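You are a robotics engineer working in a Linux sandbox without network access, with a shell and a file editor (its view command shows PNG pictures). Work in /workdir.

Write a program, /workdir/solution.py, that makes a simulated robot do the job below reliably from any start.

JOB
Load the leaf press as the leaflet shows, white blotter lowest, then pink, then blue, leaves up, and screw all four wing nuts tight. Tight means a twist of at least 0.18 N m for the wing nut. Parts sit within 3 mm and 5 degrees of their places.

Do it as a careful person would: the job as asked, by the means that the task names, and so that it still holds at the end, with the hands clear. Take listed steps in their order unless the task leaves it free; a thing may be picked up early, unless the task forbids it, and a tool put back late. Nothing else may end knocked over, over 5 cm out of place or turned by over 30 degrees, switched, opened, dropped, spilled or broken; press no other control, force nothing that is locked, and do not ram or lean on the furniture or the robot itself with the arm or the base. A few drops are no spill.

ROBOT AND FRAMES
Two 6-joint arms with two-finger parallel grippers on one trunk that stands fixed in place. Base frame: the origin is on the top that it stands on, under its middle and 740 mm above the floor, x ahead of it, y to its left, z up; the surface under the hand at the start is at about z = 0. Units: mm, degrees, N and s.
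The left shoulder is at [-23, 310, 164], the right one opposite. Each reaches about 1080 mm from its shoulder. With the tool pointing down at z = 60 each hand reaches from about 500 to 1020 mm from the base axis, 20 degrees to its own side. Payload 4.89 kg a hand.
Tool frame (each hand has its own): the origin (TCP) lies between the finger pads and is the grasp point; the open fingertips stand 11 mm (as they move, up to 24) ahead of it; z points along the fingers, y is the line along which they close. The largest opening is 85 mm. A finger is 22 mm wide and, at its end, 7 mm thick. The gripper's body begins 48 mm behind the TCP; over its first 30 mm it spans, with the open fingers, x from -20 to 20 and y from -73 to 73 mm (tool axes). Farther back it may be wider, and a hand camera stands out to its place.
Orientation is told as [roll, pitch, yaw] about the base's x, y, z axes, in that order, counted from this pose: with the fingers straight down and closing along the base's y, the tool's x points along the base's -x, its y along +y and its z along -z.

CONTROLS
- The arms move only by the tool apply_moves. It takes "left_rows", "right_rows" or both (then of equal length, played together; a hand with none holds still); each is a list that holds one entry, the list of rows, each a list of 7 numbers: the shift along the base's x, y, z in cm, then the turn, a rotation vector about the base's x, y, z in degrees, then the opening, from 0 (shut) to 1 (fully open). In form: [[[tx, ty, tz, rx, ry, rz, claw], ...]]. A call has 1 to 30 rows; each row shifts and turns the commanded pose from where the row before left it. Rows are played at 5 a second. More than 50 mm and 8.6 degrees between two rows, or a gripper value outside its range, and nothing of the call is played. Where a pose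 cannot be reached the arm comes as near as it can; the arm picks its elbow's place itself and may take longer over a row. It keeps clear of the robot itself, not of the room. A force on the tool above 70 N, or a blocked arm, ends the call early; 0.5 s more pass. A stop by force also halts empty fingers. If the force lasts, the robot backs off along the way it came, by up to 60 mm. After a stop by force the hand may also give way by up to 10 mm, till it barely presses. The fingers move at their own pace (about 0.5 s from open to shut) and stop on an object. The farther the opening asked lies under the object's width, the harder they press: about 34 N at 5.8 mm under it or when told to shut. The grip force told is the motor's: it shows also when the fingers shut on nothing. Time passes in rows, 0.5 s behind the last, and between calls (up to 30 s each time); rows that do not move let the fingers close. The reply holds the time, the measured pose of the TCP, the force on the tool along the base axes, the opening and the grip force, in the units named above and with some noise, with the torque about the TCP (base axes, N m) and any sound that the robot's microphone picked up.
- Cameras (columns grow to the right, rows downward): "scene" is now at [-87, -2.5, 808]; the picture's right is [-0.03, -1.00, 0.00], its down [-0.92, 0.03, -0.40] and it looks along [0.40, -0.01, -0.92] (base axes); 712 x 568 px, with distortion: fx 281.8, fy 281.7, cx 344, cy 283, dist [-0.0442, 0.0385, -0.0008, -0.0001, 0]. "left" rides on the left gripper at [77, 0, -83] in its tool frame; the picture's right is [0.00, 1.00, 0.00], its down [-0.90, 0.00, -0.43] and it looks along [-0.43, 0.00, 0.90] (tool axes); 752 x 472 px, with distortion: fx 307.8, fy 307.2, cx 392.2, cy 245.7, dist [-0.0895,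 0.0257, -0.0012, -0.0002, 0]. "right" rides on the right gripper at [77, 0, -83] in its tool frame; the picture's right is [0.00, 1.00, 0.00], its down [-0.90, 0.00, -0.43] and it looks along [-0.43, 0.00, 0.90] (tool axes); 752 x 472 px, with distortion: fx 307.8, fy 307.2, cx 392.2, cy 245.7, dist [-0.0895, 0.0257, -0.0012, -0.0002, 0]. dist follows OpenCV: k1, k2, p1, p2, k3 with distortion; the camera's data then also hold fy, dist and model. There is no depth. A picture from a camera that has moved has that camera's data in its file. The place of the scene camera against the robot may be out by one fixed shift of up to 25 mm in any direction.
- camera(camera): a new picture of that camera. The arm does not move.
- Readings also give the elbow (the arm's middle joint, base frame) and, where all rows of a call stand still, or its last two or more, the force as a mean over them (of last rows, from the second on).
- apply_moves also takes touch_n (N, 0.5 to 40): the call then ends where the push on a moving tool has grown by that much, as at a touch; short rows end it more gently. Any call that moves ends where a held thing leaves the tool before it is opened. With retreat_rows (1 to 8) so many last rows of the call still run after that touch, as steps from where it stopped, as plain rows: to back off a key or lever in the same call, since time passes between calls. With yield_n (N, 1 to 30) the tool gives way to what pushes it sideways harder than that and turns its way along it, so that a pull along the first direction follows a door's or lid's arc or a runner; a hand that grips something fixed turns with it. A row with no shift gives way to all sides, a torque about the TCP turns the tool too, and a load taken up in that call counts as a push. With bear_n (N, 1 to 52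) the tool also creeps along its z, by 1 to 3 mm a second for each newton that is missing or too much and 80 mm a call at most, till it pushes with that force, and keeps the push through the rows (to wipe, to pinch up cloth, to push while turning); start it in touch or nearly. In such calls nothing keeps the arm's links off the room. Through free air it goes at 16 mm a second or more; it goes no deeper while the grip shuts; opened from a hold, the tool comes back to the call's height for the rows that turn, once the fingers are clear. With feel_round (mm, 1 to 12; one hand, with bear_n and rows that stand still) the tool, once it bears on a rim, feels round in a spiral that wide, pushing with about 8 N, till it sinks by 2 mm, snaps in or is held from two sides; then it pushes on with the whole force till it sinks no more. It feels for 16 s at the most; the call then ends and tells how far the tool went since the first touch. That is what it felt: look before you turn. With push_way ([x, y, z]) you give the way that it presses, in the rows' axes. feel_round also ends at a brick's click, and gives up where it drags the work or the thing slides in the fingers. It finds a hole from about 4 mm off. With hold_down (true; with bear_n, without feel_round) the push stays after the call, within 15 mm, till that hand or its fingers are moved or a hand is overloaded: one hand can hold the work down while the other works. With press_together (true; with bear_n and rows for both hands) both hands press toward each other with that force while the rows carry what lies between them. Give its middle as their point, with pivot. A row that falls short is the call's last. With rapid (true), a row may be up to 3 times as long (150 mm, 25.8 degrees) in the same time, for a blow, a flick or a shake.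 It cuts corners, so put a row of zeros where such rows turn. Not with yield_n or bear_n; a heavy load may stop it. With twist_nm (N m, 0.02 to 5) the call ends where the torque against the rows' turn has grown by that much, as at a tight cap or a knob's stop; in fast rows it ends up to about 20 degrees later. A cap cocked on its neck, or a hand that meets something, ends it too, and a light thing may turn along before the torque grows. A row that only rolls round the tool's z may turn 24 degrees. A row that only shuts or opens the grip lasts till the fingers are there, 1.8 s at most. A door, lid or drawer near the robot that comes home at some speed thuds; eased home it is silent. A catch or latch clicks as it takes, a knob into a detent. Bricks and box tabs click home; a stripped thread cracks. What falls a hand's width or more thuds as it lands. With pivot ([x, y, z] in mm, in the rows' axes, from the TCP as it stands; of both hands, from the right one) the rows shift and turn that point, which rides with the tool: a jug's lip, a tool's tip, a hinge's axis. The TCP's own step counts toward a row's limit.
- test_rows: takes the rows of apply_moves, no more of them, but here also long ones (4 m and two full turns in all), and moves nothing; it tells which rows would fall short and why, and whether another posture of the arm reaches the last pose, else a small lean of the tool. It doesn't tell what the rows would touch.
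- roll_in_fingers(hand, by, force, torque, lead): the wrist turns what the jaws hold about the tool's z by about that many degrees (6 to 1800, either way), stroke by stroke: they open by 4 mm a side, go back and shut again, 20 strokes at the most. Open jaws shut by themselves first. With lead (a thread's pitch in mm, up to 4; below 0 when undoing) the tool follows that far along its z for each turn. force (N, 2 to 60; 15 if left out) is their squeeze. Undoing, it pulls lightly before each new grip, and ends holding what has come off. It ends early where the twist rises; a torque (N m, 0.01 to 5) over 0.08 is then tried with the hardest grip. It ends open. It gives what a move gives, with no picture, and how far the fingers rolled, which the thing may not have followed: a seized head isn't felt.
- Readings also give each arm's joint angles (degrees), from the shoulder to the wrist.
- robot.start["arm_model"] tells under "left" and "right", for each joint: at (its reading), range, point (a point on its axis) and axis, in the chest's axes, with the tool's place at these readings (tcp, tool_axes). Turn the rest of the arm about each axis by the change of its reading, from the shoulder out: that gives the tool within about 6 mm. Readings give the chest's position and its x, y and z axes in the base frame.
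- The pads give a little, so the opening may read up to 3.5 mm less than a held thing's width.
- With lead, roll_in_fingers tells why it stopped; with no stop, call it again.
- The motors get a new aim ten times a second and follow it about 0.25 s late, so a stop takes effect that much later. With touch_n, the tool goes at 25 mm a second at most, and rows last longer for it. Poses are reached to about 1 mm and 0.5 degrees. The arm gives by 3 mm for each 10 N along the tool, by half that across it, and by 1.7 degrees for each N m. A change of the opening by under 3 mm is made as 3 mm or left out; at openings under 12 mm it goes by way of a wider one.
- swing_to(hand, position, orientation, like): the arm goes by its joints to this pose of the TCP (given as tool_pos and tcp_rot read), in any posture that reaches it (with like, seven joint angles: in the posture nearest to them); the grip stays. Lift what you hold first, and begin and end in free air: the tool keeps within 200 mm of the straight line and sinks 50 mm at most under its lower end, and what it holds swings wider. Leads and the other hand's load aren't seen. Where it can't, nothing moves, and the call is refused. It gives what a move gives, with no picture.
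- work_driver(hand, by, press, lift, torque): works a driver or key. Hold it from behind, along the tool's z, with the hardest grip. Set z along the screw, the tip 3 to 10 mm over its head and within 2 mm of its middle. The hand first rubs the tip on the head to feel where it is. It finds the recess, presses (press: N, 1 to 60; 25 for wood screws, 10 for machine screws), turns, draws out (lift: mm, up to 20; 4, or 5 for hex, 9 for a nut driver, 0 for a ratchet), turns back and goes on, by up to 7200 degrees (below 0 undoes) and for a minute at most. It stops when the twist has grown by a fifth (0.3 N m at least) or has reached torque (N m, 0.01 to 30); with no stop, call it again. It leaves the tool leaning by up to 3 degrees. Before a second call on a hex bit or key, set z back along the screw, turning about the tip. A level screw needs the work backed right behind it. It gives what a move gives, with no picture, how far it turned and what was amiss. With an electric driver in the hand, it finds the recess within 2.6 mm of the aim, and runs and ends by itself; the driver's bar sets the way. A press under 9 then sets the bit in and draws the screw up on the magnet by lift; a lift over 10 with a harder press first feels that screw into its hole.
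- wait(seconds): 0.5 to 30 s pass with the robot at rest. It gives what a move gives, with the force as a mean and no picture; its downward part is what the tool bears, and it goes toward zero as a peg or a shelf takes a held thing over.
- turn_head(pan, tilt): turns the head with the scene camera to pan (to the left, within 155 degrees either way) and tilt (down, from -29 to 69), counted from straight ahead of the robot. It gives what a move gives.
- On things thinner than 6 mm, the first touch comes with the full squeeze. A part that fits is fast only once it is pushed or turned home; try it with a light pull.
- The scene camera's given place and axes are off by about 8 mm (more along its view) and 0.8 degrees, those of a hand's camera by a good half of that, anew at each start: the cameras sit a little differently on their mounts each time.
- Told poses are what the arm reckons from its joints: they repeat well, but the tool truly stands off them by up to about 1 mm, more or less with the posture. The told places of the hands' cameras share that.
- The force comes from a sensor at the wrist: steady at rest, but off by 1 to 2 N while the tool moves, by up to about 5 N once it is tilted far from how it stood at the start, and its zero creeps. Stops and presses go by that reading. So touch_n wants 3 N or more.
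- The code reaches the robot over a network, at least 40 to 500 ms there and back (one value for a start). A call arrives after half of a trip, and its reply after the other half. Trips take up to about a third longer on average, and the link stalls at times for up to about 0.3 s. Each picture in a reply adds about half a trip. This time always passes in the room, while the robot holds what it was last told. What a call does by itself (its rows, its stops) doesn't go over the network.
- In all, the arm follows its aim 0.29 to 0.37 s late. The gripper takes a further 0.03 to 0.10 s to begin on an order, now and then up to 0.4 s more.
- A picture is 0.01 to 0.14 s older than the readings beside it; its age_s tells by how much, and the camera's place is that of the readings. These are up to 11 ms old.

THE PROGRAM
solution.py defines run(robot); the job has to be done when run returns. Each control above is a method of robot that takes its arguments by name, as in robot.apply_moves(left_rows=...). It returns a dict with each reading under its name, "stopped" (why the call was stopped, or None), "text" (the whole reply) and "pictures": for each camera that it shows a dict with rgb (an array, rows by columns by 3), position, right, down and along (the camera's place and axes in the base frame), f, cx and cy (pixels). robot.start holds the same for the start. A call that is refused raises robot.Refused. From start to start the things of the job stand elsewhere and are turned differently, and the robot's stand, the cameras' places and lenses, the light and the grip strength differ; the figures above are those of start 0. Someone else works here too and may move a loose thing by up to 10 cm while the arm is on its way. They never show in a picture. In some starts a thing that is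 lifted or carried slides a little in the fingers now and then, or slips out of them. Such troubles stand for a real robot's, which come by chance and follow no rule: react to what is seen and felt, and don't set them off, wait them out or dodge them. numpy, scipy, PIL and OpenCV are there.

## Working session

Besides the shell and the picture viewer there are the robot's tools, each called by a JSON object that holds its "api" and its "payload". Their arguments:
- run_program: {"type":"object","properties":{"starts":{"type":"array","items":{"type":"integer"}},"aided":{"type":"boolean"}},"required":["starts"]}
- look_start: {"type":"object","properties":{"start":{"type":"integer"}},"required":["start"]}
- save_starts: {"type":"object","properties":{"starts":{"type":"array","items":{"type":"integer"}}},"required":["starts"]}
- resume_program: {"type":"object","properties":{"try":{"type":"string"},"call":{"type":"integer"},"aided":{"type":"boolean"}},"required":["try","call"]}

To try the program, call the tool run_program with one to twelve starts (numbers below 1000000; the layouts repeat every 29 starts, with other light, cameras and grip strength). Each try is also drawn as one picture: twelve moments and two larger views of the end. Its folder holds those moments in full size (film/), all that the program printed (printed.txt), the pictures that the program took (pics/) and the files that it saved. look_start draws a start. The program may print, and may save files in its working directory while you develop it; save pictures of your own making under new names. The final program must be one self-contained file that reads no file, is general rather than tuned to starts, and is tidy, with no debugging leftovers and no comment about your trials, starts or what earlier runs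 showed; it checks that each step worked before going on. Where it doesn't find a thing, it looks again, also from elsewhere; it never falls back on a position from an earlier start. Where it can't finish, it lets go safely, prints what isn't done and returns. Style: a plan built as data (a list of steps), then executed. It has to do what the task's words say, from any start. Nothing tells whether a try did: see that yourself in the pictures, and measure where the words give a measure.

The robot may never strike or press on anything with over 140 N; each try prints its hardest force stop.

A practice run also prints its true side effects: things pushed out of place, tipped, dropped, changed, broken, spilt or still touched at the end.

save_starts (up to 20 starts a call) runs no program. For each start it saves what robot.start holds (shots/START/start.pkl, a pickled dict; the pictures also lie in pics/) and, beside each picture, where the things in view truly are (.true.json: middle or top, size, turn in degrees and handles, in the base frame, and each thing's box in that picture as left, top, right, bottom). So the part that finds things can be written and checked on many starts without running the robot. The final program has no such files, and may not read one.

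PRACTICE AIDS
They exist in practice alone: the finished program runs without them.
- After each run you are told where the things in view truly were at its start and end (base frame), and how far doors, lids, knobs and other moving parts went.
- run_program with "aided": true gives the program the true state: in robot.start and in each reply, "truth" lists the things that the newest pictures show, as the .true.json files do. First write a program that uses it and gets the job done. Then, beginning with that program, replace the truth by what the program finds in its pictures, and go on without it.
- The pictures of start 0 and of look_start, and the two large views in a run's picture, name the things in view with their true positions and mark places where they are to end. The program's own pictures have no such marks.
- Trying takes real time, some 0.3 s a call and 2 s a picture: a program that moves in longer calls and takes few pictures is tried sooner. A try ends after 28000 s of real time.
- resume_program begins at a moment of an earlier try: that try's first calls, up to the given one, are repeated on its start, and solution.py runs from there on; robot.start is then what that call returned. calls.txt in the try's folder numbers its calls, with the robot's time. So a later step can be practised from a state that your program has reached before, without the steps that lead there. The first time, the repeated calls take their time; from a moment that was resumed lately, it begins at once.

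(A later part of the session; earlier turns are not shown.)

```bash
cd /workdir && cat src/60_looking.py src/80_plan.py
```

```text
# ----------------------------------------------------------------------------------- looking

CAMERA_PLACE = np.array([77.0, 0.0, -83.0])
SIGHT_LINE = unit(np.array([-0.33, 0.0, 0.94]))     # passes the picture's middle on the side away from the fingers
SWEEPS = (([(130, 110), (350, 40), (340, 320), (330, 620), (170, 640)], 320),
          ([(80, 250), (230, 130), (420, 170), (260, 300), (420, 440), (230, 480), (380, 720), (100, 620)], 250),
          ([(120, 60), (300, 60), (180, 260), (440, 320), (260, 520), (400, 600), (160, 740)], 280))
FALSE_LEVELS = (-10.0, 10.0)    # where the table may seem to be to a camera whose true place is not yet known
SURE = 0.7              # the trust in a fit from which on it is taken for the part


def viewpoints(rig, arm, target, distance, sway, leans=(20, 5, 35, -12)):
    """Tool poses, the handiest first, from which a hand's camera has a free view of a point that is so far aside."""
    other = rig.other(arm).capsules(rig.other(arm).joints)
    screens = [np.concatenate([a, b]) for a, b in zip(other, map(np.array, zip(*MAST)))]
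    found = []
    for (rank, lean), yaw in itertools.product(enumerate(leans), range(0, 360, 20)):
        pose = pointing(yaw, lean)
        pose[:3, 3] = target - pose[:3, :3] @ (CAMERA_PLACE + distance * SIGHT_LINE + sway * Y)
        pose = rig.lifted(arm, pose, FULL_OPENING)
        joints = arm.solve(pose)
        if joints is None or arm.clearance(joints, FULL_OPENING, other)[0][0] < 25:
            continue
        ray = np.linspace(target, apply(pose, CAMERA_PLACE), 12)
        if (segment_distance(ray, *screens[:2]) - screens[2]).min() > -5:
            found.append((60 * rank + np.abs(joints - arm.joints) @ (1, 1, 1, 1, 1, 0.5), pose))
    return [pose for _, pose in sorted(found, key=lambda entry: entry[0])]


def nearest_half_turn(pose, like):
    return min((pose @ turn(Z * half) for half in (0, 180)), key=lambda turned: gap(turned, like)[1])


def face_up(kind, pose):
    """A large part's pose, turned over about its length if it points down; the two look alike."""
    return pose @ kind.middle @ turn(X * 180) @ inverse(kind.middle) if kind.large and pose[2, 2] < 0 else pose


class Scout:
    """Finds and measures things with the hands' cameras."""

    def __init__(self, rig, bench):
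        self.rig, self.bench = rig, bench
        self.sweeps = itertools.cycle(SWEEPS)

    def snap(self, arm):
        return Picture(self.rig.robot.camera(camera=arm.name)["pictures"][arm.name], arm)

    def views(self, arm, target, distance, count=1, sway=0.0):
        """Pictures of a point from up to so many sides, which differ as much as they can."""
        other = self.rig.other(arm)
        if arm.held or np.linalg.norm(target - arm.root) > 1100:
            return
        self.rig.park(other, other.parking or PARK_PANS[0])
        poses, taken = viewpoints(self.rig, arm, target, distance, sway), []
        for _ in range(min(count + 4, len(poses))):
            pose = max(poses, key=lambda pose: min([gap(pose, earlier)[1] for earlier in taken], default=0))
            poses = [other for other in poses if other is not pose]
            with suppress(OutOfReach):
                self.rig.travel(arm, pose, FULL_OPENING)
                taken.append(pose)
                yield self.snap(arm)
            if len(taken) == count:
                return

    def aside(self, arm, pose, part, opening, offsets):
        """A picture of a part from one side of a pose, taken at travelling height; None if there is no room."""
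        across = unit(pose[:3, 1] * (1, 1, 0))
        other = self.rig.other(arm)
        self.rig.make_room(arm, pose, opening)
        places = []
        for (back, side), sign in itertools.product(offsets, (1, -1)):
            place = shift(*(back * np.cross(across, Z) + sign * side * across)) @ pose
            place = self.rig.lifted(arm, place, opening, arm.load())
            points, joints = apply(inverse(place), part.outline()), arm.solve(place)
            if (joints is not None and unit((points.mean(0) - CAMERA_PLACE) * (1, 0, 1)) @ SIGHT_LINE > 0.88
                    and blocked(CAMERA_PLACE, points, finger_boxes(opening)).mean() < (0.5 if part.kind.large else 0.1)):
                room = arm.clearance(joints, opening, other.capsules(other.joints), load=arm.load())[0][0]
                detour = gap(arm.pose, place)[0] / 80 if arm.held else 0
                places += [(len(places) // 2 - min(room, 55) / 15 + detour, place)] if room > 5 else []
        for _, place in sorted(places, key=lambda entry: entry[0]):
            with suppress(OutOfReach):
                self.rig.cross(arm, place, opening, 2)
                return self.snap(arm)
        return None

    # -- the table as a whole

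    def sweep(self, targets, distance):
        """Pictures of the whole table; each hand takes its own half."""
        pictures = []
        for arm in sorted(self.rig.arms, key=lambda arm: arm.parking is not None):
            side = np.sign(arm.root[1])
            taken = [picture for x, y in targets for picture in self.views(arm, np.array([x, side * y, 10.0]), distance)]
            if arm.grey is None and taken:
                arm.grey = np.median([picture.grey for picture in taken[:3]], 0)
            for picture in taken:
                picture.grey = picture.table_colour()
            pictures += taken
        return pictures

    def take_stock(self, pictures, wanted, strayed=False):
        """Enter the parts that are still missing, the large ones first."""
        bench = self.bench
        for kind in sorted(wanted, key=lambda kind: -np.prod(kind.size)):
            found = [entry for picture in pictures for entry in self.candidates(picture, kind, picture.aim(), 280, strayed)]
            for trust, pose, result in apart(kind, found)[:max(wanted[kind] - bench.count(kind), 0)]:
                hover = bench.hover(Part(kind, pose))
                part = Part(kind, result.sightings[0].picture.raised(pose, -hover * (abs(hover) < 8)), strayed=strayed)
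                log('candidate', kind.name, round(trust, 2), desc(kind, part.pose)) if strayed or trust < .8 else 0
                if trust > 0.45:
                    bench.loose.append(part)
                    bench.stands += [] if strayed else part.stands()

    def candidates(self, picture, kind, place, reach, strayed):
        """Parts of a kind (trust, pose, fit) that a picture shows near a place and that are not yet known."""
        found = detect(picture, kind, place, reach, self.bench.levels(place, reach) if strayed else ())
        return [entry for entry in found if self.bench.admits(Part(kind, entry[1]), strayed)]

    def looks_round(self, place):
        """Pictures of the table round a place, from ever more sides."""
        arms = sorted(self.rig.arms, key=lambda arm: np.linalg.norm(arm.pose[:3, 3] - place))
        for (distance, count), arm in itertools.product(((270, 3), (215, 3)), arms):
            for picture in self.views(arm, place, distance, count):
                self.bench.chart(picture)
                yield picture

    def agreed(self, kind, place, pictures, guesses):
        """The stray part near a place, at one of the guessed poses or askew, on which two pictures agree."""
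        bench = self.bench
        if kind.large:
            known = [other.outline() for other in bench.loose + bench.stack() if other.kind.colour is kind.colour]
            guesses = itertools.chain(guesses, spot_askew(pictures, kind, place, known))
        best, most = None, 0.6
        for guess in guesses:
            result = self.refit(Part(kind, guess), pictures)
            part = Part(kind, face_up(kind, result.pose), strayed=True)
            if result.trust() > most and bench.admits(part, True):
                best, most = part, result.trust()
            if most > 0.92:
                break
        log('candidate', kind.name, round(most, 2), best and desc(kind, best.pose))
        return best

    def search_round(self, kind, place):
        """Look round a place for a part that has strayed; tells whether it was found."""
        seen = []
        for picture in self.looks_round(place):
            guesses = []
            for _, pose, _ in self.candidates(picture, kind, place, 170, True):
                guesses += [pose] if all(max(gap(pose, other)) > 5 for other in guesses) else []
            for earlier, more in seen[:-3:-1]:
                if part := self.agreed(kind, place, [picture, earlier], guesses[:4] + more[:4]):
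                    self.bench.loose.append(part)
                    return True
            seen.append((picture, guesses))
        return False

    def search(self, kind, number, place):
        """Look for a part of a kind that is missing: round a place, if one is given, then everywhere."""
        if place is None or not self.search_round(kind, place):
            self.take_stock(self.sweep(*next(self.sweeps)), {kind: number}, strayed=True)

    def find_press(self, pictures):
        found = apart(BASE, [entry for picture in pictures
                             for entry in detect(picture, BASE, picture.aim(), 280, FALSE_LEVELS)])
        if not found or found[0][0] < 0.5:
            raise Trouble("the press base was not found")
        self.bench.press = Part(BASE, found[0][1])

    def find_press_again(self):
        """Look for the press, with what is built on it, round the place where it was."""
        press, before = self.bench.press, self.bench.press.pose
        for picture in self.looks_round(press.middle()):
            for _, pose in spot(picture, BASE, press.middle(), 200, 0, before[2, 3])[:3]:
                press.pose = nearest_half_turn(pose, before)
                if self.measure_press([picture]):
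                    return
                press.pose = before
        raise Trouble("the press was not found again")

    # -- the cameras' true places

    def sight_press(self, arm):
        """Sightings of the bare press base from several sides."""
        sightings = []
        for picture in itertools.chain(*(self.views(arm, self.bench.press.middle(), 215, 3, sway) for sway in (90, -90))):
            found = detect(picture, BASE, self.bench.press.middle(), 150, FALSE_LEVELS)
            if found and found[0][0] > SURE:
                sightings.append(sight(picture, BASE, nearest_half_turn(found[0][1], self.bench.press.pose), 2))
        if len(sightings) < 4:
            raise Trouble(f"the {arm.name} camera did not see enough of the press base")
        return sightings

    def calibrate(self, arm, sightings, height, doubt):
        """Solve for the camera's true place and for the press, whose top is at about that height."""
        x, y, _ = self.bench.press.pose[:3, 3]
        level = flat(x, y, height - BASE_TOP, yaw_of(self.bench.press.pose))

        def misses(step):
            return np.concatenate([s.misses(level @ nudge(step[6:]), s.picture.told @ nudge(step[:6]))
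                                   for s in sightings])
        step = np.zeros(12)
        for scale in (60, 10, 2, 0.7):
            step = robust_solve(misses, step, (6, 6, 8, 1, 1, 1, 50, 50, doubt, 0.1, 0.1, 20), scale)
        if np.mean(np.abs(misses(step)) < 0.9) < 0.8:
            raise Trouble(f"the {arm.name} camera's views of the press base do not agree")
        arm.eye = nudge(step[:6])
        self.bench.press.pose = level @ nudge(step[6:])

    # -- single things

    def measure_press(self, pictures, load=None):
        """Refresh the press's pose; tells whether the pictures show it where it was."""
        boxes = [part.box(1.5) for part in self.bench.stack()]
        pictures = [picture.behind(boxes + ([load.moved(picture.tool).box(2.5)] if load else []))
                    for picture in pictures]
        result = fit(pictures, BASE, self.bench.press.pose, (3, 3, 0.7, 0.1, 0.1, 2))
        log('press', desc(BASE, result.pose), 'q %.2f s %.2f c %.2f' % (result.quality, result.shown, result.colour))
        if result.trust(0.15) > SURE:
            x, y, z = result.pose[:3, 3]
            self.bench.press.pose = flat(x, y, z, yaw_of(result.pose))
        return result.trust(0.15) > SURE

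    def refit(self, part, pictures):
        """The best fit of a loose part at about its known pose; if the pictures allow it, at rest on its support."""
        kind, first = part.kind, pictures[0]

        def attempt(pose, doubt):
            wobble = max(kind.wobble, min(tilt_of(pose), 20) / 2 * kind.large)
            spread = 3, 3, doubt, wobble, wobble, 4
            return fit(pictures, kind.look(pose), pose, spread, reaches=(10, 6, 4, 2.5, 2))
        heights, leeway = ((0,), 8) if len(pictures) == 1 else ((0, 5, -5), 2.5)
        free = max((attempt(first.raised(pose, height), 3) for pose in kind.variants(part.pose) for height in heights),
                   key=Fit.trust)
        hover = self.bench.hover(Part(kind, free.pose))
        resting = attempt(first.raised(free.pose, -hover), 0.3)
        log('  refit', 'free %.2f hover %.1f rest %.2f' % (free.trust(), hover, resting.trust()))
        return resting if abs(hover) < leeway and resting.trust() > free.trust() - 0.12 else free

    def measure_nut(self, nut, picture, weight):
        """Refresh the turn and, with that weight, the height of a nut on its stud; tells whether it is there."""
        press = self.bench.press.pose
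        best = max((fit([picture], NUT, press @ shift(z=higher) @ nut.pose @ turn(Z * yaw), (0.4, 0.4, 2, 1, 1, 8),
                        reaches=(8, 5, 3, 2)) for yaw in range(0, 180, 20) for higher in (0, 3)), key=Fit.trust)
        pose = inverse(press) @ best.pose
        log('nut', nut.pose[2, 3].round(1), pose[:3, 3], 'yaw %.0f tilt %.0f t %.2f' % (wrap(yaw_of(pose) - yaw_of(nut.pose), 180), tilt_of(pose), best.trust()))
        if best.trust() > 0.5:
            nut.pose = flat(*nut.pose[:2, 3], nut.pose[2, 3] + weight * (pose[2, 3] - nut.pose[2, 3]), yaw_of(pose))
        return best.trust() > 0.5

    def measure_held(self, arm, picture, refine=True):
        """Refresh the pose of what the hand holds; tells whether it has slid or turned in the fingers.

        The camera lies in the plane in which a part can slide, so it tells little about the way along its view.
        """
        part = arm.held
        pose, closing = picture.tool @ part.pose, picture.tool[:3, 1]
        axes = flat(0, 0, 0, np.degrees(np.arctan2(-closing[0], closing[1])))

        def attempt(spread, slide=0, tip=0):
            guess = [*axes[:3, :3].T @ picture.tool[:3, 2] * slide, 0, tip, 0]
            return fit([picture], part.kind, pose, (*spread, 6 if part.kind is NUT else 1), axes, (7, 4, 2.5, 2), guess)

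        def merit(result):
            return result.quality * min(1, result.shown / 0.25) - 0.004 * np.abs(result.step[:5]).sum()
        sway = 0.2 if part.kind is WASHER else 1.5
        lean = abs(axes[:3, 0] @ picture.tool[:3, 2])
        steady = attempt((1.5, 1, 0.4, 0.4, sway))
        slid = max((attempt((0.7 + 8 * lean, 1, 8, 0.4, sway), slide) for slide in (0, 5, -5, 10)), key=merit)
        moved = (np.linalg.norm(slid.step[:3]) > 2 and merit(slid) > merit(steady) + (0.1 if abs(steady.step[0]) < 1.6 else -0.1))
        best = slid if moved else steady
        if merit(best) < 0.6:
            turned = max((attempt((3, 1, 5, 0.4, 20), *guess) for guess in itertools.product(
                (0, 4, -3), (4, -4, 9, -9, 16, -16, 25, -25))), key=merit)
            best, moved = (turned, True) if merit(turned) > merit(best) + 0.25 else (best, moved)
        log('held', 'MOVED' * int(moved), steady.step, '%.2f' % merit(steady), slid.step, '%.2f' % merit(slid), *([best.step, merit(best)] if best is not slid and best is not steady else []))
        if merit(best) > 0.45 and (moved or refine):
            part.pose = inverse(picture.tool) @ best.pose
        return moved and merit(best) > 0.45

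# -------------------------------------------------------------------------------------- plan

@dataclass(frozen=True)
class Step:
    """One thing to do: a skill and, for a part, its kind and its seat in the press's frame."""
    skill: callable
    kind: Kind = None
    place: tuple = (0.0, 0.0)
    height: float = 0.0
    yaw: float = 0.0

    def __str__(self):
        verb = self.skill.__name__.replace("_", " ")
        return verb if self.kind is None else f"{verb}: {self.kind.name} at {self.place}, {self.height} mm up"

    def __call__(self, worker):
        self.skill(worker, *([self] if self.kind else []))

    def seats(self):
        turns = range(0, 360, 30) if self.kind.round or self.kind is NUT else (0, 180)
        return [flat(*self.place, self.height, self.yaw + more) for more in turns]

    def is_built(self, bench):
        return any(part.kind is self.kind and np.allclose(part.pose[:2, 3], self.place)
                   and part.pose[2, 3] > self.height - (99 if self.kind is NUT else 1) for part in bench.built)


PLAN = [
    Step(Worker.find_press),
    Step(Worker.calibrate_cameras),
    Step(Worker.find_parts),
    *(Step(Worker.place, STOP, hole, 3) for hole in STOP_HOLES),
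    Step(Worker.place, WHITE_BLOTTER, height=14),
    Step(Worker.place, CARD, height=17),
    Step(Worker.place, PINK_BLOTTER, height=21),
    Step(Worker.place, CARD, height=24),
    Step(Worker.place, BLUE_BLOTTER, height=28),
    Step(Worker.place, CARD, height=31),
    Step(Worker.place, PLATE, height=35),
    *(Step(Worker.place, BATTEN, (x, 0.0), 44, yaw=90) for x in (50.0, -50.0)),
    *(Step(Worker.place, WASHER, stud, 56) for stud in STUDS),
    *(Step(Worker.run_down, NUT, stud, 63) for stud in STUDS),
    *(Step(Worker.tighten, NUT, stud, 63) for stud in STUDS),
]


def run(robot):
    wanted = Counter(step.kind for step in PLAN if step.kind and step.skill is not Worker.tighten)
    worker = Worker(robot, wanted)
    left = list(itertools.dropwhile(worker.persist, PLAN))
    worker.persist(Worker.recover)
    worker.persist(Worker.withdraw)
    print("Not done:", *left, sep="\n  ") if left else print("The press is loaded and its wing nuts are tight.")
```

```bash
cd /workdir && cat src/70_skills.py
```

```text
# ------------------------------------------------------------------------------------ skills

ATTEMPTS = 12           # at one step of the plan
TOUCH, DRAG_PUSH = 3.5, 6.0     # N
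GIVE = 0.35             # mm by which the arm gives way to each N that it bears down with
SEARCH = [(0, 0), (0, 0), *circle(1.0, 0, 6)[[0, 3, 1, 4, 2, 5], :2], *circle(1.9, 0, 6)[[0, 3, 1, 4, 2, 5], 1::-1]]
NUT_SEAT = 58.0         # the height of the washers' tops


@dataclass(frozen=True)
class Turning:
    """How a nut is turned.  The push keeps the light press from spinning on the table."""
    push: float             # N
    twist: float            # N m; the stroke ends at this
    pace: float             # degrees in a row
    angle: float            # of a stroke


RUNNING, TIGHTENING = Turning(10.0, 0.14, 15.0, 180.0), Turning(28.0, 0.42, 3.0, 84.0)


class Worker:
    """Carries out the steps of the plan."""

    def __init__(self, robot, wanted):
        self.rig, self.bench = Rig(robot), Bench()
        self.planner, self.scout = Planner(self.rig, self.bench), Scout(self.rig, self.bench)
        self.wanted = wanted        # how many parts there are of each kind
        self.overview = []          # pictures of the whole table

    def lower(self, arm, height, step, touch):
        """Lower the tool to a height in short rows, unless it meets something; tells how much is left."""
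        goal = shift(z=height - arm.pose[2, 3]) @ arm.pose
        stopped = self.rig.play(arm, straight(arm.pose, goal, step), rest=1, touch_n=touch)
        if stopped: log('touch', (arm.pose[:3, 3] - goal[:3, 3]).round(2), arm.force)
        if not stopped and gap(arm.pose, goal)[0] > 2.5:
            why_short(self.rig, arm, goal)
            raise OutOfReach(f"the {arm.name} hand fell short")
        return arm.pose[2, 3] - height

    def rise(self, arm, height, step=5.0):
        self.rig.follow(arm, straight(arm.pose, shift(z=height) @ arm.pose, step), rest=0)

    def grip(self, arm, opening):
        self.rig.play(arm, [], opening, rest=1)

    @contextmanager
    def trying(self, arm, pose):
        """If what is done meanwhile fails, the planner is to keep the hand from that pose."""
        try:
            yield
        except Trouble:
            if not arm.has_lost():
                self.planner.refused.append((arm, pose))
            raise

    # -- getting to know the table

    def find_press(self):
        self.overview = self.scout.sweep(*next(self.scout.sweeps))
        self.scout.find_press(self.overview)

    def calibrate_cameras(self):
        """Find where each hand's camera truly sits, from views of the press base and from its height as felt."""
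        bench, scout = self.bench, self.scout
        for arm in sorted(self.rig.arms, key=lambda arm: arm.parking is not None):
            if not arm.calibrated:
                sightings = scout.sight_press(arm)
                scout.calibrate(arm, sightings, BASE_TOP, 1.0)
                height = self.feel_press(arm)
                scout.calibrate(arm, sightings, *((BASE_TOP, 0.5) if height is None else (height, 0.02)))
                arm.calibrated = True
                log('eye', arm.name, *[v.round(2) for v in between(np.eye(4), arm.eye)], desc(BASE, bench.press.pose))

    def find_parts(self):
        for picture in self.overview:
            self.bench.chart(picture)
        self.scout.take_stock(self.overview, self.wanted)
        log('found', {kind.name: self.bench.count(kind) - n for kind, n in self.wanted.items() if self.bench.count(kind) != n})

    def feel_press(self, arm):
        """The height of the press base's top as the fingertips feel it, or None if the hand has no room there."""
        opening, boxes = 12.0, self.bench.boxes()
        poses = [self.bench.press.pose @ shift(x, y, BASE_TOP + 3 + tip_reach(opening)) @ pointing(yaw)
                 for x, y in ((0, 0), (0, 34), (0, -34), (84, 26), (84, -26), (-84, 26), (-84, -26)) for yaw in (0, 180)]
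        costs = [self.planner.room_cost(arm, [shift(z=2) @ pose], opening, boxes, SAFE_GUARD) for pose in poses]
        if min(costs) == np.inf:
            return None
        pose = poses[np.argmin(np.ceil(np.divide(costs, 10)))]
        with self.trying(arm, pose):
            self.rig.travel(arm, shift(z=12) @ pose, opening)
        if self.lower(arm, pose[2, 3], 5, 4) > 1.5 or self.lower(arm, pose[2, 3] - 8, 0.6, 4) < 1.5:
            raise Trouble("the press base is not at the height that the pictures show")
        height = arm.pose[2, 3] - tip_reach(arm.opening)
        log('felt', height, arm.force, arm.opening)
        self.rise(arm, 10)
        return height

    # -- taking a part

    def choose(self, step, parts):
        """The first of these parts that a hand can take, and its next move; or None."""
        for _ in range(1 + bool(self.planner.refused)):
            for part in parts:
                while move := self.planner.next_move(part, step.seats()):
                    log('move', desc(part.kind, part.pose), move.hold.arm.name, move.hold.lean, move.hold.grounded, move.stops, part.kind.grips.index(move.hold.grip))
                    if self.gets_to(move.hold.arm, part.pose @ move.hold.tool, move.hold.opening):
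                        return part, move
                    log('vetoed')
            self.planner.refused.clear()
        return None

    def drag_free(self, step, parts):
        """Set the shut fingers on one of the parts, and drag it into the open; tells whether that could be tried."""
        rig = self.rig
        for part in [part for part in parts if part.strayed or not part.stands()]:
            while drag := self.planner.drag(part, step.seats()):
                arm, pose, way = drag
                log('DRAG', desc(part.kind, part.pose), arm.name, way)
                if self.gets_to(arm, shift(z=20) @ pose, 0):
                    self.bench.lose(part)
                    rig.travel(arm, shift(z=20) @ pose, 0)
                    self.lower(arm, pose[2, 3] - 8, 2, TOUCH)
                    rig.play(arm, [arm.pose] * 3 + straight(arm.pose, shift(*way) @ arm.pose, 6), bear_n=DRAG_PUSH)
                    self.rise(arm, 20)
                    return True
        return False

    def next_to_take(self, step):
        """A part for the step and its next move, or None if one had to be dragged free.  Strays go first."""
        parts = self.bench.at_hand(step.kind)
        for group in ([part for part in parts if part.strayed], [part for part in parts if not part.strayed]):
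            choice = self.choose(step, group) if group else None
            if choice or self.drag_free(step, group):
                return choice
        for part in parts:
            self.bench.lose(part)
        raise Trouble(f"no {step.kind.name} was found that a hand can take")

    def gets_to(self, arm, pose, opening):
        """Make room for a hand, and ask the robot whether it can get to a pose."""
        with suppress(OutOfReach), self.trying(arm, pose):
            self.rig.make_room(arm, pose, opening)
            self.rig.way(arm, pose, opening)
            return True
        return False

    def measured(self, part, hold, pictures):
        """Measure the part in the pictures; gives the hold for where it really lies, if there is one."""
        result = self.scout.refit(part, pictures)
        log('seen', len(pictures), desc(part.kind, result.pose), 'q %.2f s %.2f c %.2f' % (result.quality, result.shown, result.colour))
        if result.trust(0.5) < 0.55:
            self.bench.lose(part)
            raise Trouble(f"the {part.kind.name} is not where it was")
        part.pose = result.pose
        return self.planner.shaped(part, hold, self.bench.boxes(part), lenience=1.0)

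    def approach(self, part, move, seats):
        """Bring the open hand over a part, looking at it on the way and from there; gives the move as it then is."""
        hold, arm, scout = move.hold, move.hold.arm, self.scout
        opening, pose = hold.opening, part.pose @ hold.tool
        picture = (scout.aside(arm, pose, part, opening, ((60, 60), (0, 70)))
                   or next(scout.views(arm, part.middle(), 200), None))
        if picture is None:
            raise OutOfReach(f"the {arm.name} camera has no view of the {part.kind.name}")
        if better := self.measured(part, hold, [picture]):
            pose = part.pose @ better.tool
        tips = apply(pose, fingertips(opening))[:, 2].min()
        self.rig.travel(arm, shift(z=max(part.outline()[:, 2].max() + 12, 30) - tips) @ pose, opening)
        hold = self.measured(part, hold, [picture, scout.snap(arm)])
        return hold and self.planner.next_move(part, seats, move.stops, [hold])

    def pick(self, part, hold):
        arm, width, pose = hold.arm, hold.width, part.pose @ hold.tool
        self.rig.settle(arm, shift(z=arm.pose[2, 3] - pose[2, 3]) @ pose)
        if self.lower(arm, pose[2, 3] + 2 * hold.grounded, 4, 5) > 2:
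            raise Trouble(f"the fingers met something beside the {part.kind.name}")
        if hold.grounded:
            self.rig.play(arm, straight(arm.pose, shift(z=pose[2, 3] - 1.7 - arm.pose[2, 3]) @ arm.pose, 1), touch_n=20)
        self.grip(arm, width - part.kind.pinch)
        log('gripped', arm.opening, arm.squeeze, arm.force, (arm.pose[:3, 3] - pose[:3, 3]).round(2), hold.grounded)
        if arm.squeeze < 8 or not 1.2 < arm.opening < (hold.opening - 4 if hold.grip.rough else width + 1.5):
            self.grip(arm, hold.opening)
            raise Trouble(f"the fingers did not close on the {part.kind.name}")
        arm.held = Part(part.kind, centred(inverse(arm.pose) @ part.pose, hold.grip), min(arm.opening, width), arm.pose)
        self.bench.loose.remove(part)
        self.rise(arm, 16, 4)

    # -- putting it down

    def let_go(self, arm):
        part, arm.held = arm.held, None
        self.grip(arm, part.width + RELEASE_OPENING)
        closing = arm.pose[:3, 1]
        away = unit(Z - closing[2] * closing) * (12 + 50 * abs(closing[2]))     # a finger may be under the part
        self.rig.follow(arm, straight(arm.pose, shift(*away) @ arm.pose, 4), rest=0)

    def release_pose(self, arm, target):
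        """Where the hand can let go of what it holds, as that sits in it now, to leave it at a target."""
        part, boxes = arm.held, self.bench.boxes()
        pose = target @ inverse(part.pose)
        drop = self.planner.release(part.width, pose, boxes)
        if drop > 10 or self.planner.room_cost(arm, [shift(z=drop + 2) @ pose], part.width + 2, boxes) == np.inf:
            raise OutOfReach(f"the {part.kind.name} cannot be put there as it sits in the hand")
        return shift(z=drop or -1.5) @ pose

    def set_down(self, arm, target):
        rig, part = self.rig, arm.held
        rig.travel(arm, shift(z=16) @ self.release_pose(arm, target))
        self.scout.measure_held(arm, self.scout.snap(arm))
        pose = self.release_pose(arm, target)
        rig.settle(arm, shift(z=16) @ pose)
        height = pose[2, 3]
        if self.lower(arm, height, 1.2, 4) > 4:
            self.lower(arm, height, 0.8, 6)
        self.bench.loose.append(Part(part.kind, part.kind.settled(target), strayed=True))
        self.let_go(arm)

    def line_up(self, arm, seat, offset):
        """Bring the held part over its seat, a little above its first rim; gives the tool's pose at the seat."""
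        rig, bench, scout, part = self.rig, self.bench, self.scout, arm.held

        def goal():
            return shift(*offset) @ bench.press.pose @ seat @ inverse(part.pose)

        def look():
            side = 108 if part.kind.size[1] > 40 else 60
            return scout.aside(arm, goal(), bench.press, arm.asked, ((0, side), (40, side), (-30, side)))
        picture = look()
        if picture is not None and not scout.measure_press([picture], part):
            scout.find_press_again()
            picture = look()
        if picture is None:
            raise OutOfReach(f"the {arm.name} camera has no view of the press")
        scout.measure_held(arm, picture)
        self.release_pose(arm, bench.press.pose @ seat)
        over = shift(z=part.kind.rims[0] + 9 - seat[2, 3])
        rig.travel(arm, over @ goal())
        second = scout.snap(arm)
        scout.measure_held(arm, second, refine=part.kind is NUT)
        scout.measure_press([picture, second], part)
        self.release_pose(arm, bench.press.pose @ seat)
        rig.settle(arm, over @ goal())
        if part.kind.size[0] < 20:
            rig.trim(arm, goal(), part.pose[:3, 3])
        log('lined', *between(over @ goal() @ part.pose, arm.pose @ part.pose))
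        return goal()

    def sink(self, arm, seat, pose):
        """Lower the held part past its rims, slowly there, and to its seat; tells whether it got there."""
        part, level = arm.held, pose[2, 3] - seat[2, 3]
        drop = self.planner.release(part.width, pose, self.bench.boxes())
        for rim in [rim for rim in part.kind.rims if rim > seat[2, 3] + drop + 3]:
            if self.lower(arm, level + rim + 4, 3, TOUCH) > 1.6 or self.lower(arm, level + rim - 3.5, 0.6, TOUCH) > 1.6:
                break
            if part.kind is not STOP and self.scout.measure_held(arm, self.scout.snap(arm), refine=False):
                return False
        else:
            self.lower(arm, pose[2, 3] + (drop or -3), 1.2, TOUCH)
        left = arm.pose[2, 3] - pose[2, 3] - drop
        log('sunk', '%.1f drop %.1f' % (left, drop))
        if part.kind is STOP and left > part.kind.slack:       # it stands on the base, which tells how it sits in the hand
            part.pose = inverse(arm.pose) @ shift(z=level + BASE_TOP - arm.pose[2, 3]) @ arm.pose @ part.pose
        return left <= part.kind.slack

    def insert(self, arm, seat):
        kind = arm.held.kind
        for offset in SEARCH:
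            pose = self.line_up(arm, seat, offset)
            if self.sink(arm, seat, pose):
                self.let_go(arm)
                self.rise(arm, 40, 20)
                return
            self.rise(arm, pose[2, 3] + kind.rims[0] + 6 - seat[2, 3] - arm.pose[2, 3])
        raise Trouble(f"the {kind.name} does not go in")

    def inspect(self, arm, kind, seat):
        """Look whether a part that was let go sits in its seat; if it does not seem to, look where else it is."""
        bench, part = self.bench, Part(kind, self.bench.press.pose @ seat)
        result = fit([self.scout.snap(arm)], kind.look(seat), part.pose, (2, 2, 3, 2, 2, 2))
        log('placed', desc(kind, inverse(bench.press.pose) @ result.pose), 'q %.2f s %.2f c %.2f' % (result.quality, result.shown, result.colour))
        if result.trust() < 0.55 or not sits(kind, result.pose, part.pose):
            if self.scout.search_round(kind, part.middle()):
                return
        bench.built.append(Part(kind, seat))

    def adopt(self, step):
        """Count a loose part that has come to lie in the step's seat as built in."""
        bench = self.bench
        for part, seat in itertools.product(bench.of_kind(step.kind), step.seats()):
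            if sits(step.kind, part.pose, bench.press.pose @ seat):
                bench.loose.remove(part)
                bench.built.append(Part(step.kind, seat))
                log('adopted')
                return

    def place(self, step):
        """Bring a part of the step's kind into its seat, by way of the table where one grasp cannot do it."""
        bench, kind = self.bench, step.kind
        for _ in range(8):
            if not step.is_built(bench) and (kind in bench.missed or not bench.of_kind(kind)):
                self.scout.search(kind, self.wanted[kind], bench.missed.pop(kind, None))
            if not step.is_built(bench):
                self.adopt(step)
            if step.is_built(bench):
                return
            if not (choice := self.next_to_take(step)):
                continue
            part, move = choice
            arm = move.hold.arm
            with self.trying(arm, part.pose @ move.hold.tool):
                move = self.approach(part, move, step.seats())
                if not move:
                    log('reconsider')
                    continue
                self.pick(part, move.hold)
            with self.trying(arm, (np.eye(4) if move.stops else bench.press.pose) @ move.target @ move.hold.carrying):
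                (self.set_down if move.stops else self.insert)(arm, move.target)
            if not move.stops:
                self.inspect(arm, kind, move.target)
        raise Trouble(f"the {kind.name} does not stay in its seat")

    # -- the nuts

    def look_at_nut(self, arm, nut):
        """Measure the press and a nut on it; a nut that is gone from its stud is struck off."""
        bench, scout = self.bench, self.scout
        picture = scout.snap(arm)
        if not scout.measure_press([picture]):
            scout.find_press_again()
        elif scout.measure_nut(nut, picture, 0.5):
            return
        views = scout.views(arm, apply(bench.press.pose, nut.middle()), 170, 3)
        if not any(scout.measure_nut(nut, view, 0.1) for view in views):
            bench.built.remove(nut)
            bench.lose(nut.moved(bench.press.pose))
            raise Trouble("the wing nut is not on its stud")

    def go_to_nut(self, nut, angle, higher=0.0):
        """Bring an open hand round the wings of a nut; gives the hand, its pose and the angle that it can turn."""
        arm, pose, angle = self.planner.stroke(nut, angle)
        if max(np.divide(gap(arm.pose, pose), (22, 20))) > 1 or abs(arm.asked - CLEAR_OF_WINGS) > 1:
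            with self.trying(arm, pose):
                self.rig.travel(arm, shift(z=higher) @ pose, CLEAR_OF_WINGS)
        return arm, pose, angle

    def stroke(self, nut, turning, look):
        """Pinch a nut's wings and turn it, bearing down; tells how far it went before it resisted, or None."""
        rig = self.rig
        if look:
            self.look_at_nut(self.go_to_nut(nut, turning.angle, 16)[0], nut)
        arm, pose, angle = self.go_to_nut(nut, turning.angle)
        rig.settle(arm, pose)
        self.grip(arm, 0)
        if abs(arm.opening - WING_THICKNESS) > 1.8:
            self.grip(arm, CLEAR_OF_WINGS)
            raise Trouble("the fingers did not find the wings of the nut")
        rig.play(arm, [], rest=2, bear_n=turning.push)
        before = arm.joints[5]
        stopped = rig.play(arm, rolled(arm.pose, angle, turning.pace), rest=1, bear_n=turning.push, twist_nm=turning.twist)
        turned = abs(arm.joints[5] - before)
        log('stroke', '%.0f/%.0f' % (turned, angle), 'tip %.1f' % (arm.pose[2, 3] - tip_reach(arm.opening) - self.bench.press.pose[2, 3]), arm.opening, arm.force, arm.torque[2], bool(stopped), self.rig.reply.get('sound') or '')
        nut.pose = shift(z=-PITCH * turned / 360) @ nut.pose @ turn(-Z * turned)
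        if arm.force[2] > 2:
            rig.play(arm, [shift(z=GIVE * arm.force[2]) @ arm.pose])
        self.grip(arm, CLEAR_OF_WINGS)
        if stopped and "torque" in stopped:
            return turned
        if turned > 170:
            rig.follow(arm, rolled(arm.pose, -turned))
        return None

    def run_down(self, step):
        """Put a nut on its stud and turn it until it meets the washer."""
        self.place(step)
        nut = self.bench.built_at(NUT, step.place)
        resisted = None
        for count in range(30):
            resisted = self.stroke(nut, RUNNING, look=count % 4 == 0 or resisted is not None)
            if resisted is not None and nut.pose[2, 3] < NUT_SEAT + 1.5:
                return
        raise Trouble("the wing nut does not run down")

    def tighten(self, step):
        """Turn a nut that has been run down until a fresh stroke hardly moves it."""
        nut = self.bench.built_at(NUT, step.place)
        if nut is None:
            self.run_down(step)
            nut = self.bench.built_at(NUT, step.place)
        for _ in range(8):
            resisted = self.stroke(nut, TIGHTENING, look=True)
            if resisted is not None and resisted < 30:
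                return
        raise Trouble("the wing nut does not come tight")

    # -- when something has gone wrong

    def put_aside(self, arm):
        """Set what the hand holds down again, on the bare table or where it came from, leaning as it was taken."""
        bench, part = self.bench, arm.held.moved(arm.held.origin)
        points, middle = part.outline(), part.middle()
        back = shift(z=(bench.floor(points, bench.boxes()) - points[:, 2]).max()) @ part.pose
        level = shift(*-middle[:2], -points[:, 2].min()) @ part.pose
        spots = bench.clear_spots(np.hypot(*part.kind.size[:2]) / 2 + 18, middle)[:6]
        targets = [flat(*spot, yaw) @ level for spot in spots for yaw in (0, 90, -90, 180)]
        for target in [back, *targets] if part.kind.large else [*targets, back]:
            with suppress(OutOfReach):
                return self.set_down(arm, target)
        self.rig.travel(arm, shift(z=20) @ arm.held.origin)
        self.lower(arm, arm.held.origin[2, 3], 1.2, TOUCH)
        bench.lose(part)
        self.let_go(arm)

    def recover(self):
        """Get the hands empty and clear of the table."""
        for arm in self.rig.arms:
            if arm.has_lost():
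                self.bench.lose(arm.held.moved(arm.pose))
                arm.held = None
            self.rig.lift(arm)
            if arm.held:
                self.put_aside(arm)

    def withdraw(self):
        for arm in self.rig.arms:
            self.rig.park(arm, arm.parking or PARK_PANS[0])

    def persist(self, action):
        """Do something, and after a mishap try it again; tells whether it was done."""
        for attempt in range(ATTEMPTS):
            try:
                if attempt:
                    self.recover()
                action(self)
                return True
            except (Trouble, self.rig.robot.Refused) as trouble:
                print(f"Trying again: {trouble}")
                log('TROUBLE', trouble)
        return False


def sits(kind, pose, seat):
    """Whether a part that is seen in a pose is in its seat."""
    off = inverse(seat) @ pose
    return (np.hypot(*(off @ kind.middle)[:2, 3]) < 3 and abs(off[2, 3]) < 4 and tilt_of(off) < (4 if kind.large else 9)
            and (kind.round or abs(yaw_of(off)) < (16 if kind is NUT else 4)))
```

```bash
cd /workdir && cat dev/drop.py dev/trace.py dev/r1.py dev/off.py dev/ld.sh dev/lg.sh dev/res.sh dev/build.sh dev/sub.py; cat /tmp/t.py
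```

```text
import random
ATTEMPTS=6
class Drop: at=None; kind=None
_play=Rig.play
def play(self,arm,poses,opening=None,rest=0,**options):
    poses=list(poses)
    if arm.held and Drop.at is not None and not options and opening is None or (arm.held and Drop.at is not None and not options and len(poses)>2):
        if Drop.at<len(poses):
            k=Drop.at; Drop.at=None
            seq=(poses+poses[-1:]*2)[:k+2][-0:]
            rows=rows_of(arm.pose,seq,arm.asked)
            for r in rows[k:]: r[6]=min(1,(arm.held.width+12)/85)
            for f in range(0,len(rows),30): self.note(self.robot.apply_moves(**{arm.name+'_rows':[rows[f:f+30]]}))
            log('DROPPED',arm.held.kind.name,'row',k,'at',arm.held.moved(arm.pose).middle().round()); Drop.kind=arm.held.kind; Drop.seen=set()
            return _play(self,arm,[],rest=1)
        Drop.at-=len(poses)
    return _play(self,arm,poses,opening,rest,**options)
Rig.play=play
NAMES={'white blotter':'ivy','pink blotter':'fern','blue blotter':'willow','drying card':'card','pressing plate':'plate','clamp batten':'batten','washer':'washer','end stop':'stop','wing nut':'nut'}
_snap=Scout.snap
def snap(self,arm):
    out=self.rig.robot.camera(camera=arm.name)
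    T=out.get('truth') or []
    T=T['things'] if isinstance(T,dict) else T
    with open('truth.pkl','ab') as h: pickle.dump((Tap.pics,T),h)
    if Drop.kind and not arm.held:
        for t in T:
            if NAMES[Drop.kind.name] in t['name']:
                key=tuple(np.round(np.array(t['centre'])/3))
                if key not in Drop.known: log('   TRUTH',t['name'],t['centre'],t['yaw'],t['tilt'],t['foot_top_z'])
    for t in T: Drop.known.add(tuple(np.round(np.array(t['centre'])/3)))
    return Picture(out['pictures'][arm.name],arm)
Drop.known=set()
Scout.snap=snap
def run(robot):
    w=Worker(Tap(robot),WANTED); Tap.rig=w.rig; rnd=random.Random(time.time()); fails=[]
    try:
        for i,step in list(enumerate(PLAN))[:LAST]:
            log('STEP',i,step); Drop.kind=None
            if step.kind:
                step=replace(step,skill=Worker.place); Drop.at=rnd.randrange(5,34)
            if not w.persist(step):
                log('GAVE UP',i,step); fails.append(i); save(w,f'f{i}')
                if not step.kind: break
                w.persist(Worker.recover); w.bench.built.append(Part(step.kind,step.seats()[0]))
            w.rig.play(w.rig.arms[0],[]); save(w,f's{i+1}')
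        print('FAILED',fails)
    except Exception: crashed(w)
    log('real',{k:round(v) for k,v in Tap.real.items()},round(time.time()-Tap.t0))
LAST=18

# ---- development only
import re, pickle, time, os, sys, traceback
np.set_printoptions(suppress=True, precision=1, linewidth=200)
def desc(kind,P): return f'{(P@kind.middle)[:3,3].round(1)} yaw {yaw_of(P):.1f} tilt {tilt_of(P):.1f}'
class Tap:
    calls=0; clock=0; pics=0; shots=[]; real=Counter(); t0=time.time()
    def __init__(s,r): s.r=r; s.start=r.start; s.Refused=r.Refused
    def __getattr__(s,n):
        f=getattr(s.r,n)
        def g(**k):
            t=time.time(); out=f(**k); Tap.real[n]+=time.time()-t; Tap.calls+=1; Tap.clock=out.get('clock',Tap.clock)
            if n=='apply_moves':
                with open('moves.pkl','ab') as h: pickle.dump((Tap.calls,k,[a.pose for a in Tap.rig.arms],{x:out[x] for x in out if x not in('pictures','text','truth')}),h)
            if n=='camera':
                Tap.pics+=1; a=[a for a in Tap.rig.arms if a.name==k['camera']][0]
                Tap.shots.append((a.pose,a.opening,{k:v for k,v in out['pictures'][a.name].items() if k!='rgb'})); pickle.dump(Tap.shots,open('pics.pkl','wb'))
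            return out
        return g
_print=print
def print(*a,**k):
    if not str(a[0]).startswith('Trying'): _print(*a,**k)
def log(*a):
    if __name__=='lib': return print(*a)
    with open('log.txt','a') as f: print(re.sub(' +',' ',' '.join(map(str,(f'{Tap.calls} p{Tap.pics}',)+a))).replace('[ ','[').replace(' ]',']'),file=f)
def crashed(w):
    t=traceback.extract_tb(sys.exc_info()[2]); m=repr(sys.exc_info()[1])[:200]+' @ '+' '.join(f'{f.name}:{f.lineno}' for f in t[2:]); log('CRASH',m); print(m); save(w,'end')
def save(w,name):
    r=w.rig.robot; w.rig.robot=None; rep=w.rig.reply; w.rig.reply=None
    names={id(v):k for k,v in globals().items() if isinstance(v,Kind)}
    st=dict(arms=[{k:(v if k!='held' or v is None else (names[id(v.kind)],v.pose,v.width,v.origin)) for k,v in a.__dict__.items()} for a in w.rig.arms],
        bench={k:v for k,v in w.bench.__dict__.items() if k in('stands','sums','boards')},
        parts={k:[(names[id(p.kind)],p.pose,0,None,p.strayed) for p in v] for k,v in dict(loose=w.bench.loose,built=w.bench.built,press=[w.bench.press] if w.bench.press else []).items()},calls=Tap.calls,pics=Tap.pics)
    st['bench']['sums']=np.float32(st['bench']['sums'])
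    pickle.dump(st,open(name+'.pkl','wb')); w.rig.robot=r; w.rig.reply=rep
    log(f'{Tap.clock:.0f}s saved',name)
def restore(robot,path):
    st=pickle.load(open(path,'rb')); G=globals(); start=robot.start
    robot.start=pickle.load(open('/workdir/shots/0/start.pkl','rb')); w=Worker(robot,Counter(step.kind for step in PLAN if step.kind and step.skill is not Worker.tighten)); robot.start=start
    for a,d in zip(w.rig.arms,st['arms']):
        a.__dict__.update(d)
        if a.held: a.held=Part(G[a.held[0]],*a.held[1:])
    w.bench.__dict__.update(st['bench']); P={k:[Part(G[n],*p) for n,*p in v] for k,v in st['parts'].items()}
    w.bench.loose,w.bench.built,w.bench.press=P['loose'],P['built'],(P['press']+[None])[0]
    Tap.calls=st['calls']; Tap.rig=w.rig
    if start and 'left_tool_pos' in start: w.rig.note(dict(start,stopped=None))
    return w
def why_short(rig,arm,goal):
    o=rig.other(arm); q=arm.solve(goal)
    t=rig.robot.test_rows(**{arm.name+'_rows':[rows_of(arm.pose,[goal],arm.asked)]})['text']
    log('SHORT',arm.name,goal[:3,3],*between(arm.pose,goal),'q',arm.joints,'other',o.joints,'own',None if q is None else arm.clearance(np.array([q,arm.joints]),arm.opening,o.capsules(o.joints))[0],' '.join(t.split())[:330])
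    with open('/workdir/dev/shorts.txt','a') as f: _print(repr((arm.name,arm.joints.tolist(),o.joints.tolist(),None if q is None else q.tolist(),arm.opening,' '.join(t.split())[:330])),file=f)
WANTED=Counter(step.kind for step in PLAN if step.kind and step.skill is not Worker.tighten)
ATTEMPTS=8
def steps(w,first=0,last=99):
    try:
        for i,step in list(enumerate(PLAN))[first:last]:
            log('STEP',i,step)
            if not w.persist(step): print('GAVE UP',i,step); break
            w.rig.play(w.rig.arms[0],[]); save(w,f's{i+1}')
        else: print('ALL DONE')
        w.persist(Worker.recover); w.persist(Worker.withdraw); save(w,'end')
    except Exception: crashed(w)
    log('real',{k:round(v) for k,v in Tap.real.items()},round(time.time()-Tap.t0))
def run(robot):
    w=Worker(Tap(robot),WANTED); Tap.rig=w.rig; steps(w)
"""offline helpers: load a run's state and pictures"""
import sys,glob; sys.path.insert(0,'/workdir/dev')
from viz import *
import lib
exec(open('/workdir/dev/trace.py').read(),lib.__dict__); lib.Tap.calls=0
class FR: start=None
def state(run,name):
    return lib.restore(FR(),glob.glob(f'/workdir/runs/{run}*/{name}.pkl')[0])
def pic(run,w,n):
    """n-th picture taken by the program (1-based), with the tool pose saved by the tap"""
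    d=glob.glob(f'/workdir/runs/{run}*')[0]
    f=sorted((x for x in glob.glob(d+'/pics/*.png') if not x.split('/')[-1].startswith('000')),key=lambda x:int(x.split('/')[-1].split('_')[0]))[n-1]
    j=json.load(open(f[:-3]+'json')); j['rgb']=cv2.imread(f)[...,::-1]
    arm=copy.copy(w.rig.arms[f.endswith('right.png')])
    T=np.eye(4); T[:3]=np.stack([j[k] for k in('right','down','along','position')],1)
    C=np.eye(4); s,c=np.sin(np.radians(25.6)),np.cos(np.radians(25.6)); C[:3]=np.array([[0,1,0],[-c,0,-s],[-s,0,c],[77,0,-83]]).T
    arm.pose=T@inverse(C)
    try:
        L=pickle.load(open(d+'/pics.pkl','rb'))[n-1]; arm.pose,arm.opening=L[:2]; j.update(L[2])
    except Exception: pass
    p=Picture(j,arm); p.file=f; return p
def moves(run):
    out=[]
    with open(glob.glob(f'/workdir/runs/{run}*/moves.pkl')[0],'rb') as h:
        while True:
            try: out.append(pickle.load(h))
            except EOFError: return out
def replay(m,w):
    n,k,poses,out=m; i=int('right_rows' in k); arm=w.rig.arms[i]; P=poses[i]; L=[]
    for r in k[arm.name+'_rows'][0]:
        Q=turn(np.array(r[3:6]))@P; Q[:3,3]=P[:3,3]+10*np.array(r[:3]); P=Q; L.append(P)
    return arm,L
#!/bin/bash
# ld.sh RUN [max lines] [width] [first call] [last call]: log lines about drops
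cd /workdir; for d in runs/$1*; do echo "== $d"; awk -v a=${4:-0} -v b=${5:-99999} '$1>=a&&$1<=b' $d/log.txt | grep "DROPPED\|TRUTH\|candidate\|DRAG\|TROUBLE\|GAVE\|adopted\|CRASH\|SHORT\|stopped:" | grep -v "slipped out" | awk '{k=$3$4$5$6; if(k==p&&$3=="TROUBLE")next; p=k; print}' | cut -c1-${3:-110} | head -${2:-70}; done
#!/bin/bash
# lg.sh RUN [max lines] [width]: notable log lines
cd /workdir; for d in runs/$1*; do echo "== $d"; grep -v " seen \| held \[\| press \[\| lined\| placed\|saved\|STEP\| move \|gripped\| felt \| touch\| sunk -\| sunk 0\| sunk 1\.\|found {}\| eye \|  refit\| stroke 1[78]./180\| nut [0-9]\|torque grew\|rows that" $d/log.txt | cut -c1-${3:-170} | head -${2:-60}; grep "saved s" $d/log.txt | tail -1; done
#!/bin/bash
# res.sh RUN STEP0 [STEP1] [file]
cd /workdir; echo "import glob; FROM='$1'; STEP0=$2; STEP1=${3:-99}" > /tmp/from.py; dev/build.sh dev/trace.py dev/r1.py /tmp/from.py ${4:-dev/r2.py}
grep "saved s$2\$" runs/$1*/log.txt; ls -d runs/$1*
#!/bin/bash
cd /workdir; cat src/*.py "$@" > solution.py; cat src/*.py > dev/lib.py; python3 -m py_compile solution.py
def sub(f,a,b):
    f='/workdir/src/'+f if '/' not in f else f
    s=open(f).read(); assert s.count(a)==1,(f,a[:80],s.count(a)); open(f,'w').write(s.replace(a,b))
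def cut(f,a,b,new):
    """replace from the start of a up to (not including) b"""
    f='/workdir/src/'+f if '/' not in f else f
    s=open(f).read(); assert s.count(a)==1,(f,a,s.count(a)); i=s.index(a); j=s.index(b,i+1) if b else len(s); open(f,'w').write(s[:i]+new+s[j:])
from off import *
lib.log=lambda *a:None
def setup(run,s,k,m,ns):
    w=state(run,s); b=w.bench; P=[pic(run,w,n) for n in ns]; m=np.array([*m,10.])
    for p in b.loose: b.stands+=p.stands()
    b.loose.remove(min(b.of_kind(k),key=lambda p:np.linalg.norm(p.middle()-m))); return w,b,P,m
for run,s,k,st,m,ns in [('044_start6','s9',BLUE_BLOTTER,9,(302,251),[86,87]),('044_start7','s6',CARD,6,(343,228),[57,58])]:
    w,b,P,m=setup(run,s,k,m,ns); part=w.scout.agreed(k,m,P,[]); b.loose.append(part); boxes=b.boxes(part)
    print(desc(k,inverse(b.press.pose)@part.pose),part.pose[2,:3])
    H=w.planner.holds(part,boxes); print(len(H))
    c=Counter((k.grips.index(h.grip),w.planner.room_to_take(part,h,boxes)<np.inf) for h in H); print(c)
    print(b.clear_spots(np.hypot(*k.size[:2])/2+22,m,part)[:6])
T=[]
for run,s,k,m,ns in [('044_start6','s11',PLATE,(369,274),[113,114]),('044_start6','s3',STOP,(322,411),[25,33]),('044_start7','s15',WASHER,(342,255),[281,289])]:
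    w,b,P,m=setup(run,s,k,m,ns)
    g=[e[1] for p in P for e in w.scout.candidates(p,k,m,170,True)[:4]]+(list(spot_askew(P,k,m,[])) if k.large else [])
    for x in g:
        r=w.scout.refit(Part(k,x),P); print(k.name,desc(k,x),'->',desc(k,r.pose),'%.2f'%r.trust(),b.admits(Part(k,r.pose),True),'%.2f'%fit(P,replace(k,edges=[]),r.pose,(3,3,3,5,5,3)).trust() if k.large else '')
```

```bash
cd /workdir && time dev/py /tmp/t.py 2>&1 | cut -c1-220 | head -60
```

```text
[19.6  9.3 56.2] yaw -20.1 tilt 31.3 [-0.2  0.5  0.9]
184
Counter({(9, True): 56, (7, True): 52, (5, False): 28, (5, True): 12, (6, False): 12, (8, False): 12, (7, False): 8, (9, False): 4})
[]
[ 4.2 20.7 47.4] yaw 2.2 tilt 74.8 [-0.   1.   0.3]
260
Counter({(14, True): 52, (10, True): 50, (12, True): 49, (16, True): 35, (18, True): 29, (16, False): 13, (12, False): 11, (10, False): 10, (14, False): 8, (18, False): 3})
[]
pressing plate [370.6 274.9  38.6] yaw -66.3 tilt 18.3 -> [369.8 272.1  46.8] yaw -66.4 tilt 14.1 0.69 False 0.82
pressing plate [370.7 275.1  39.5] yaw -66.6 tilt 17.7 -> [369.8 272.1  46.8] yaw -66.4 tilt 14.1 0.69 False 0.82
pressing plate [370.4 274.6  39.4] yaw -66.4 tilt 18.5 -> [369.8 272.   46.8] yaw -66.4 tilt 14.1 0.69 False 0.82
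pressing plate [371.3 273.7  40.8] yaw -66.2 tilt 19.3 -> [369.8 272.   46.8] yaw -66.4 tilt 14.2 0.70 False 0.82
end stop [301.5 460.8  24.7] yaw 0.1 tilt 0.1 -> [301.4 461.4  29. ] yaw 0.2 tilt 0.3 0.02 True 
end stop [301.7 460.   28.2] yaw 0.2 tilt 0.1 -> [301.9 460.1  32.3] yaw 0.2 tilt 0.5 0.02 True 
end stop [302.7 457.5  39. ] yaw 0.1 tilt 0.6 -> [302.3 459.3  33.2] yaw -0.0 tilt 1.0 0.04 True 
end stop [303.1 456.   45.2] yaw 0.5 tilt 0.5 -> [302.7 458.1  38.9] yaw 0.5 tilt 1.2 0.02 True 
end stop [333.3 352.   23.8] yaw 0.6 tilt 0.4 -> [333.4 353.6  29. ] yaw 0.1 tilt 1.0 0.01 True 
end stop [333.2 353.2  27.5] yaw 0.7 tilt 0.6 -> [333.2 354.5  31.7] yaw 0.7 tilt 0.7 0.01 True 
end stop [333.  356.8  38.4] yaw -0.4 tilt 0.5 -> [333.  356.   36.4] yaw -0.5 tilt 0.8 0.01 True 
end stop [332.7 358.8  44.4] yaw -0.7 tilt 0.3 -> [332.7 360.1  48.3] yaw -0.9 tilt 0.7 0.01 False 
washer [339.6 257.7  45. ] yaw 0.0 tilt 0.0 -> [339.7 257.7  40.3] yaw -0.0 tilt 0.2 1.00 False 
washer [339.6 257.7  47.1] yaw 0.0 tilt 0.0 -> [339.7 257.7  40.3] yaw 0.0 tilt 0.2 1.00 False 
washer [403.9 405.5  15.6] yaw -0.0 tilt 0.0 -> [404.  405.9  15. ] yaw -0.0 tilt 0.0 0.00 True 
washer [402.4 402.4  21.4] yaw 0.0 tilt 0.1 -> [402.4 402.4  21.4] yaw 0.0 tilt 0.2 0.00 True 
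washer [334.3 172.1  56.2] yaw 0.0 tilt 0.3 -> [332.9 168.8  52.2] yaw -0.0 tilt 0.1 0.82 False 
washer [321.2 137.5  15. ] yaw 0.0 tilt 0.1 -> [322.2 141.2  18.9] yaw 0.0 tilt 0.2 0.07 True 
washer [321.2 137.6  15.1] yaw 0.0 tilt 0.1 -> [322.1 141.1  18.8] yaw 0.0 tilt 0.2 0.07 True 
washer [323.4 143.2  21.7] yaw 0.0 tilt 0.2 -> [325.  147.3  26.5] yaw 0.0 tilt 0.5 0.23 False 
real	0m21.893s
user	0m21.490s
sys	0m0.478s
```

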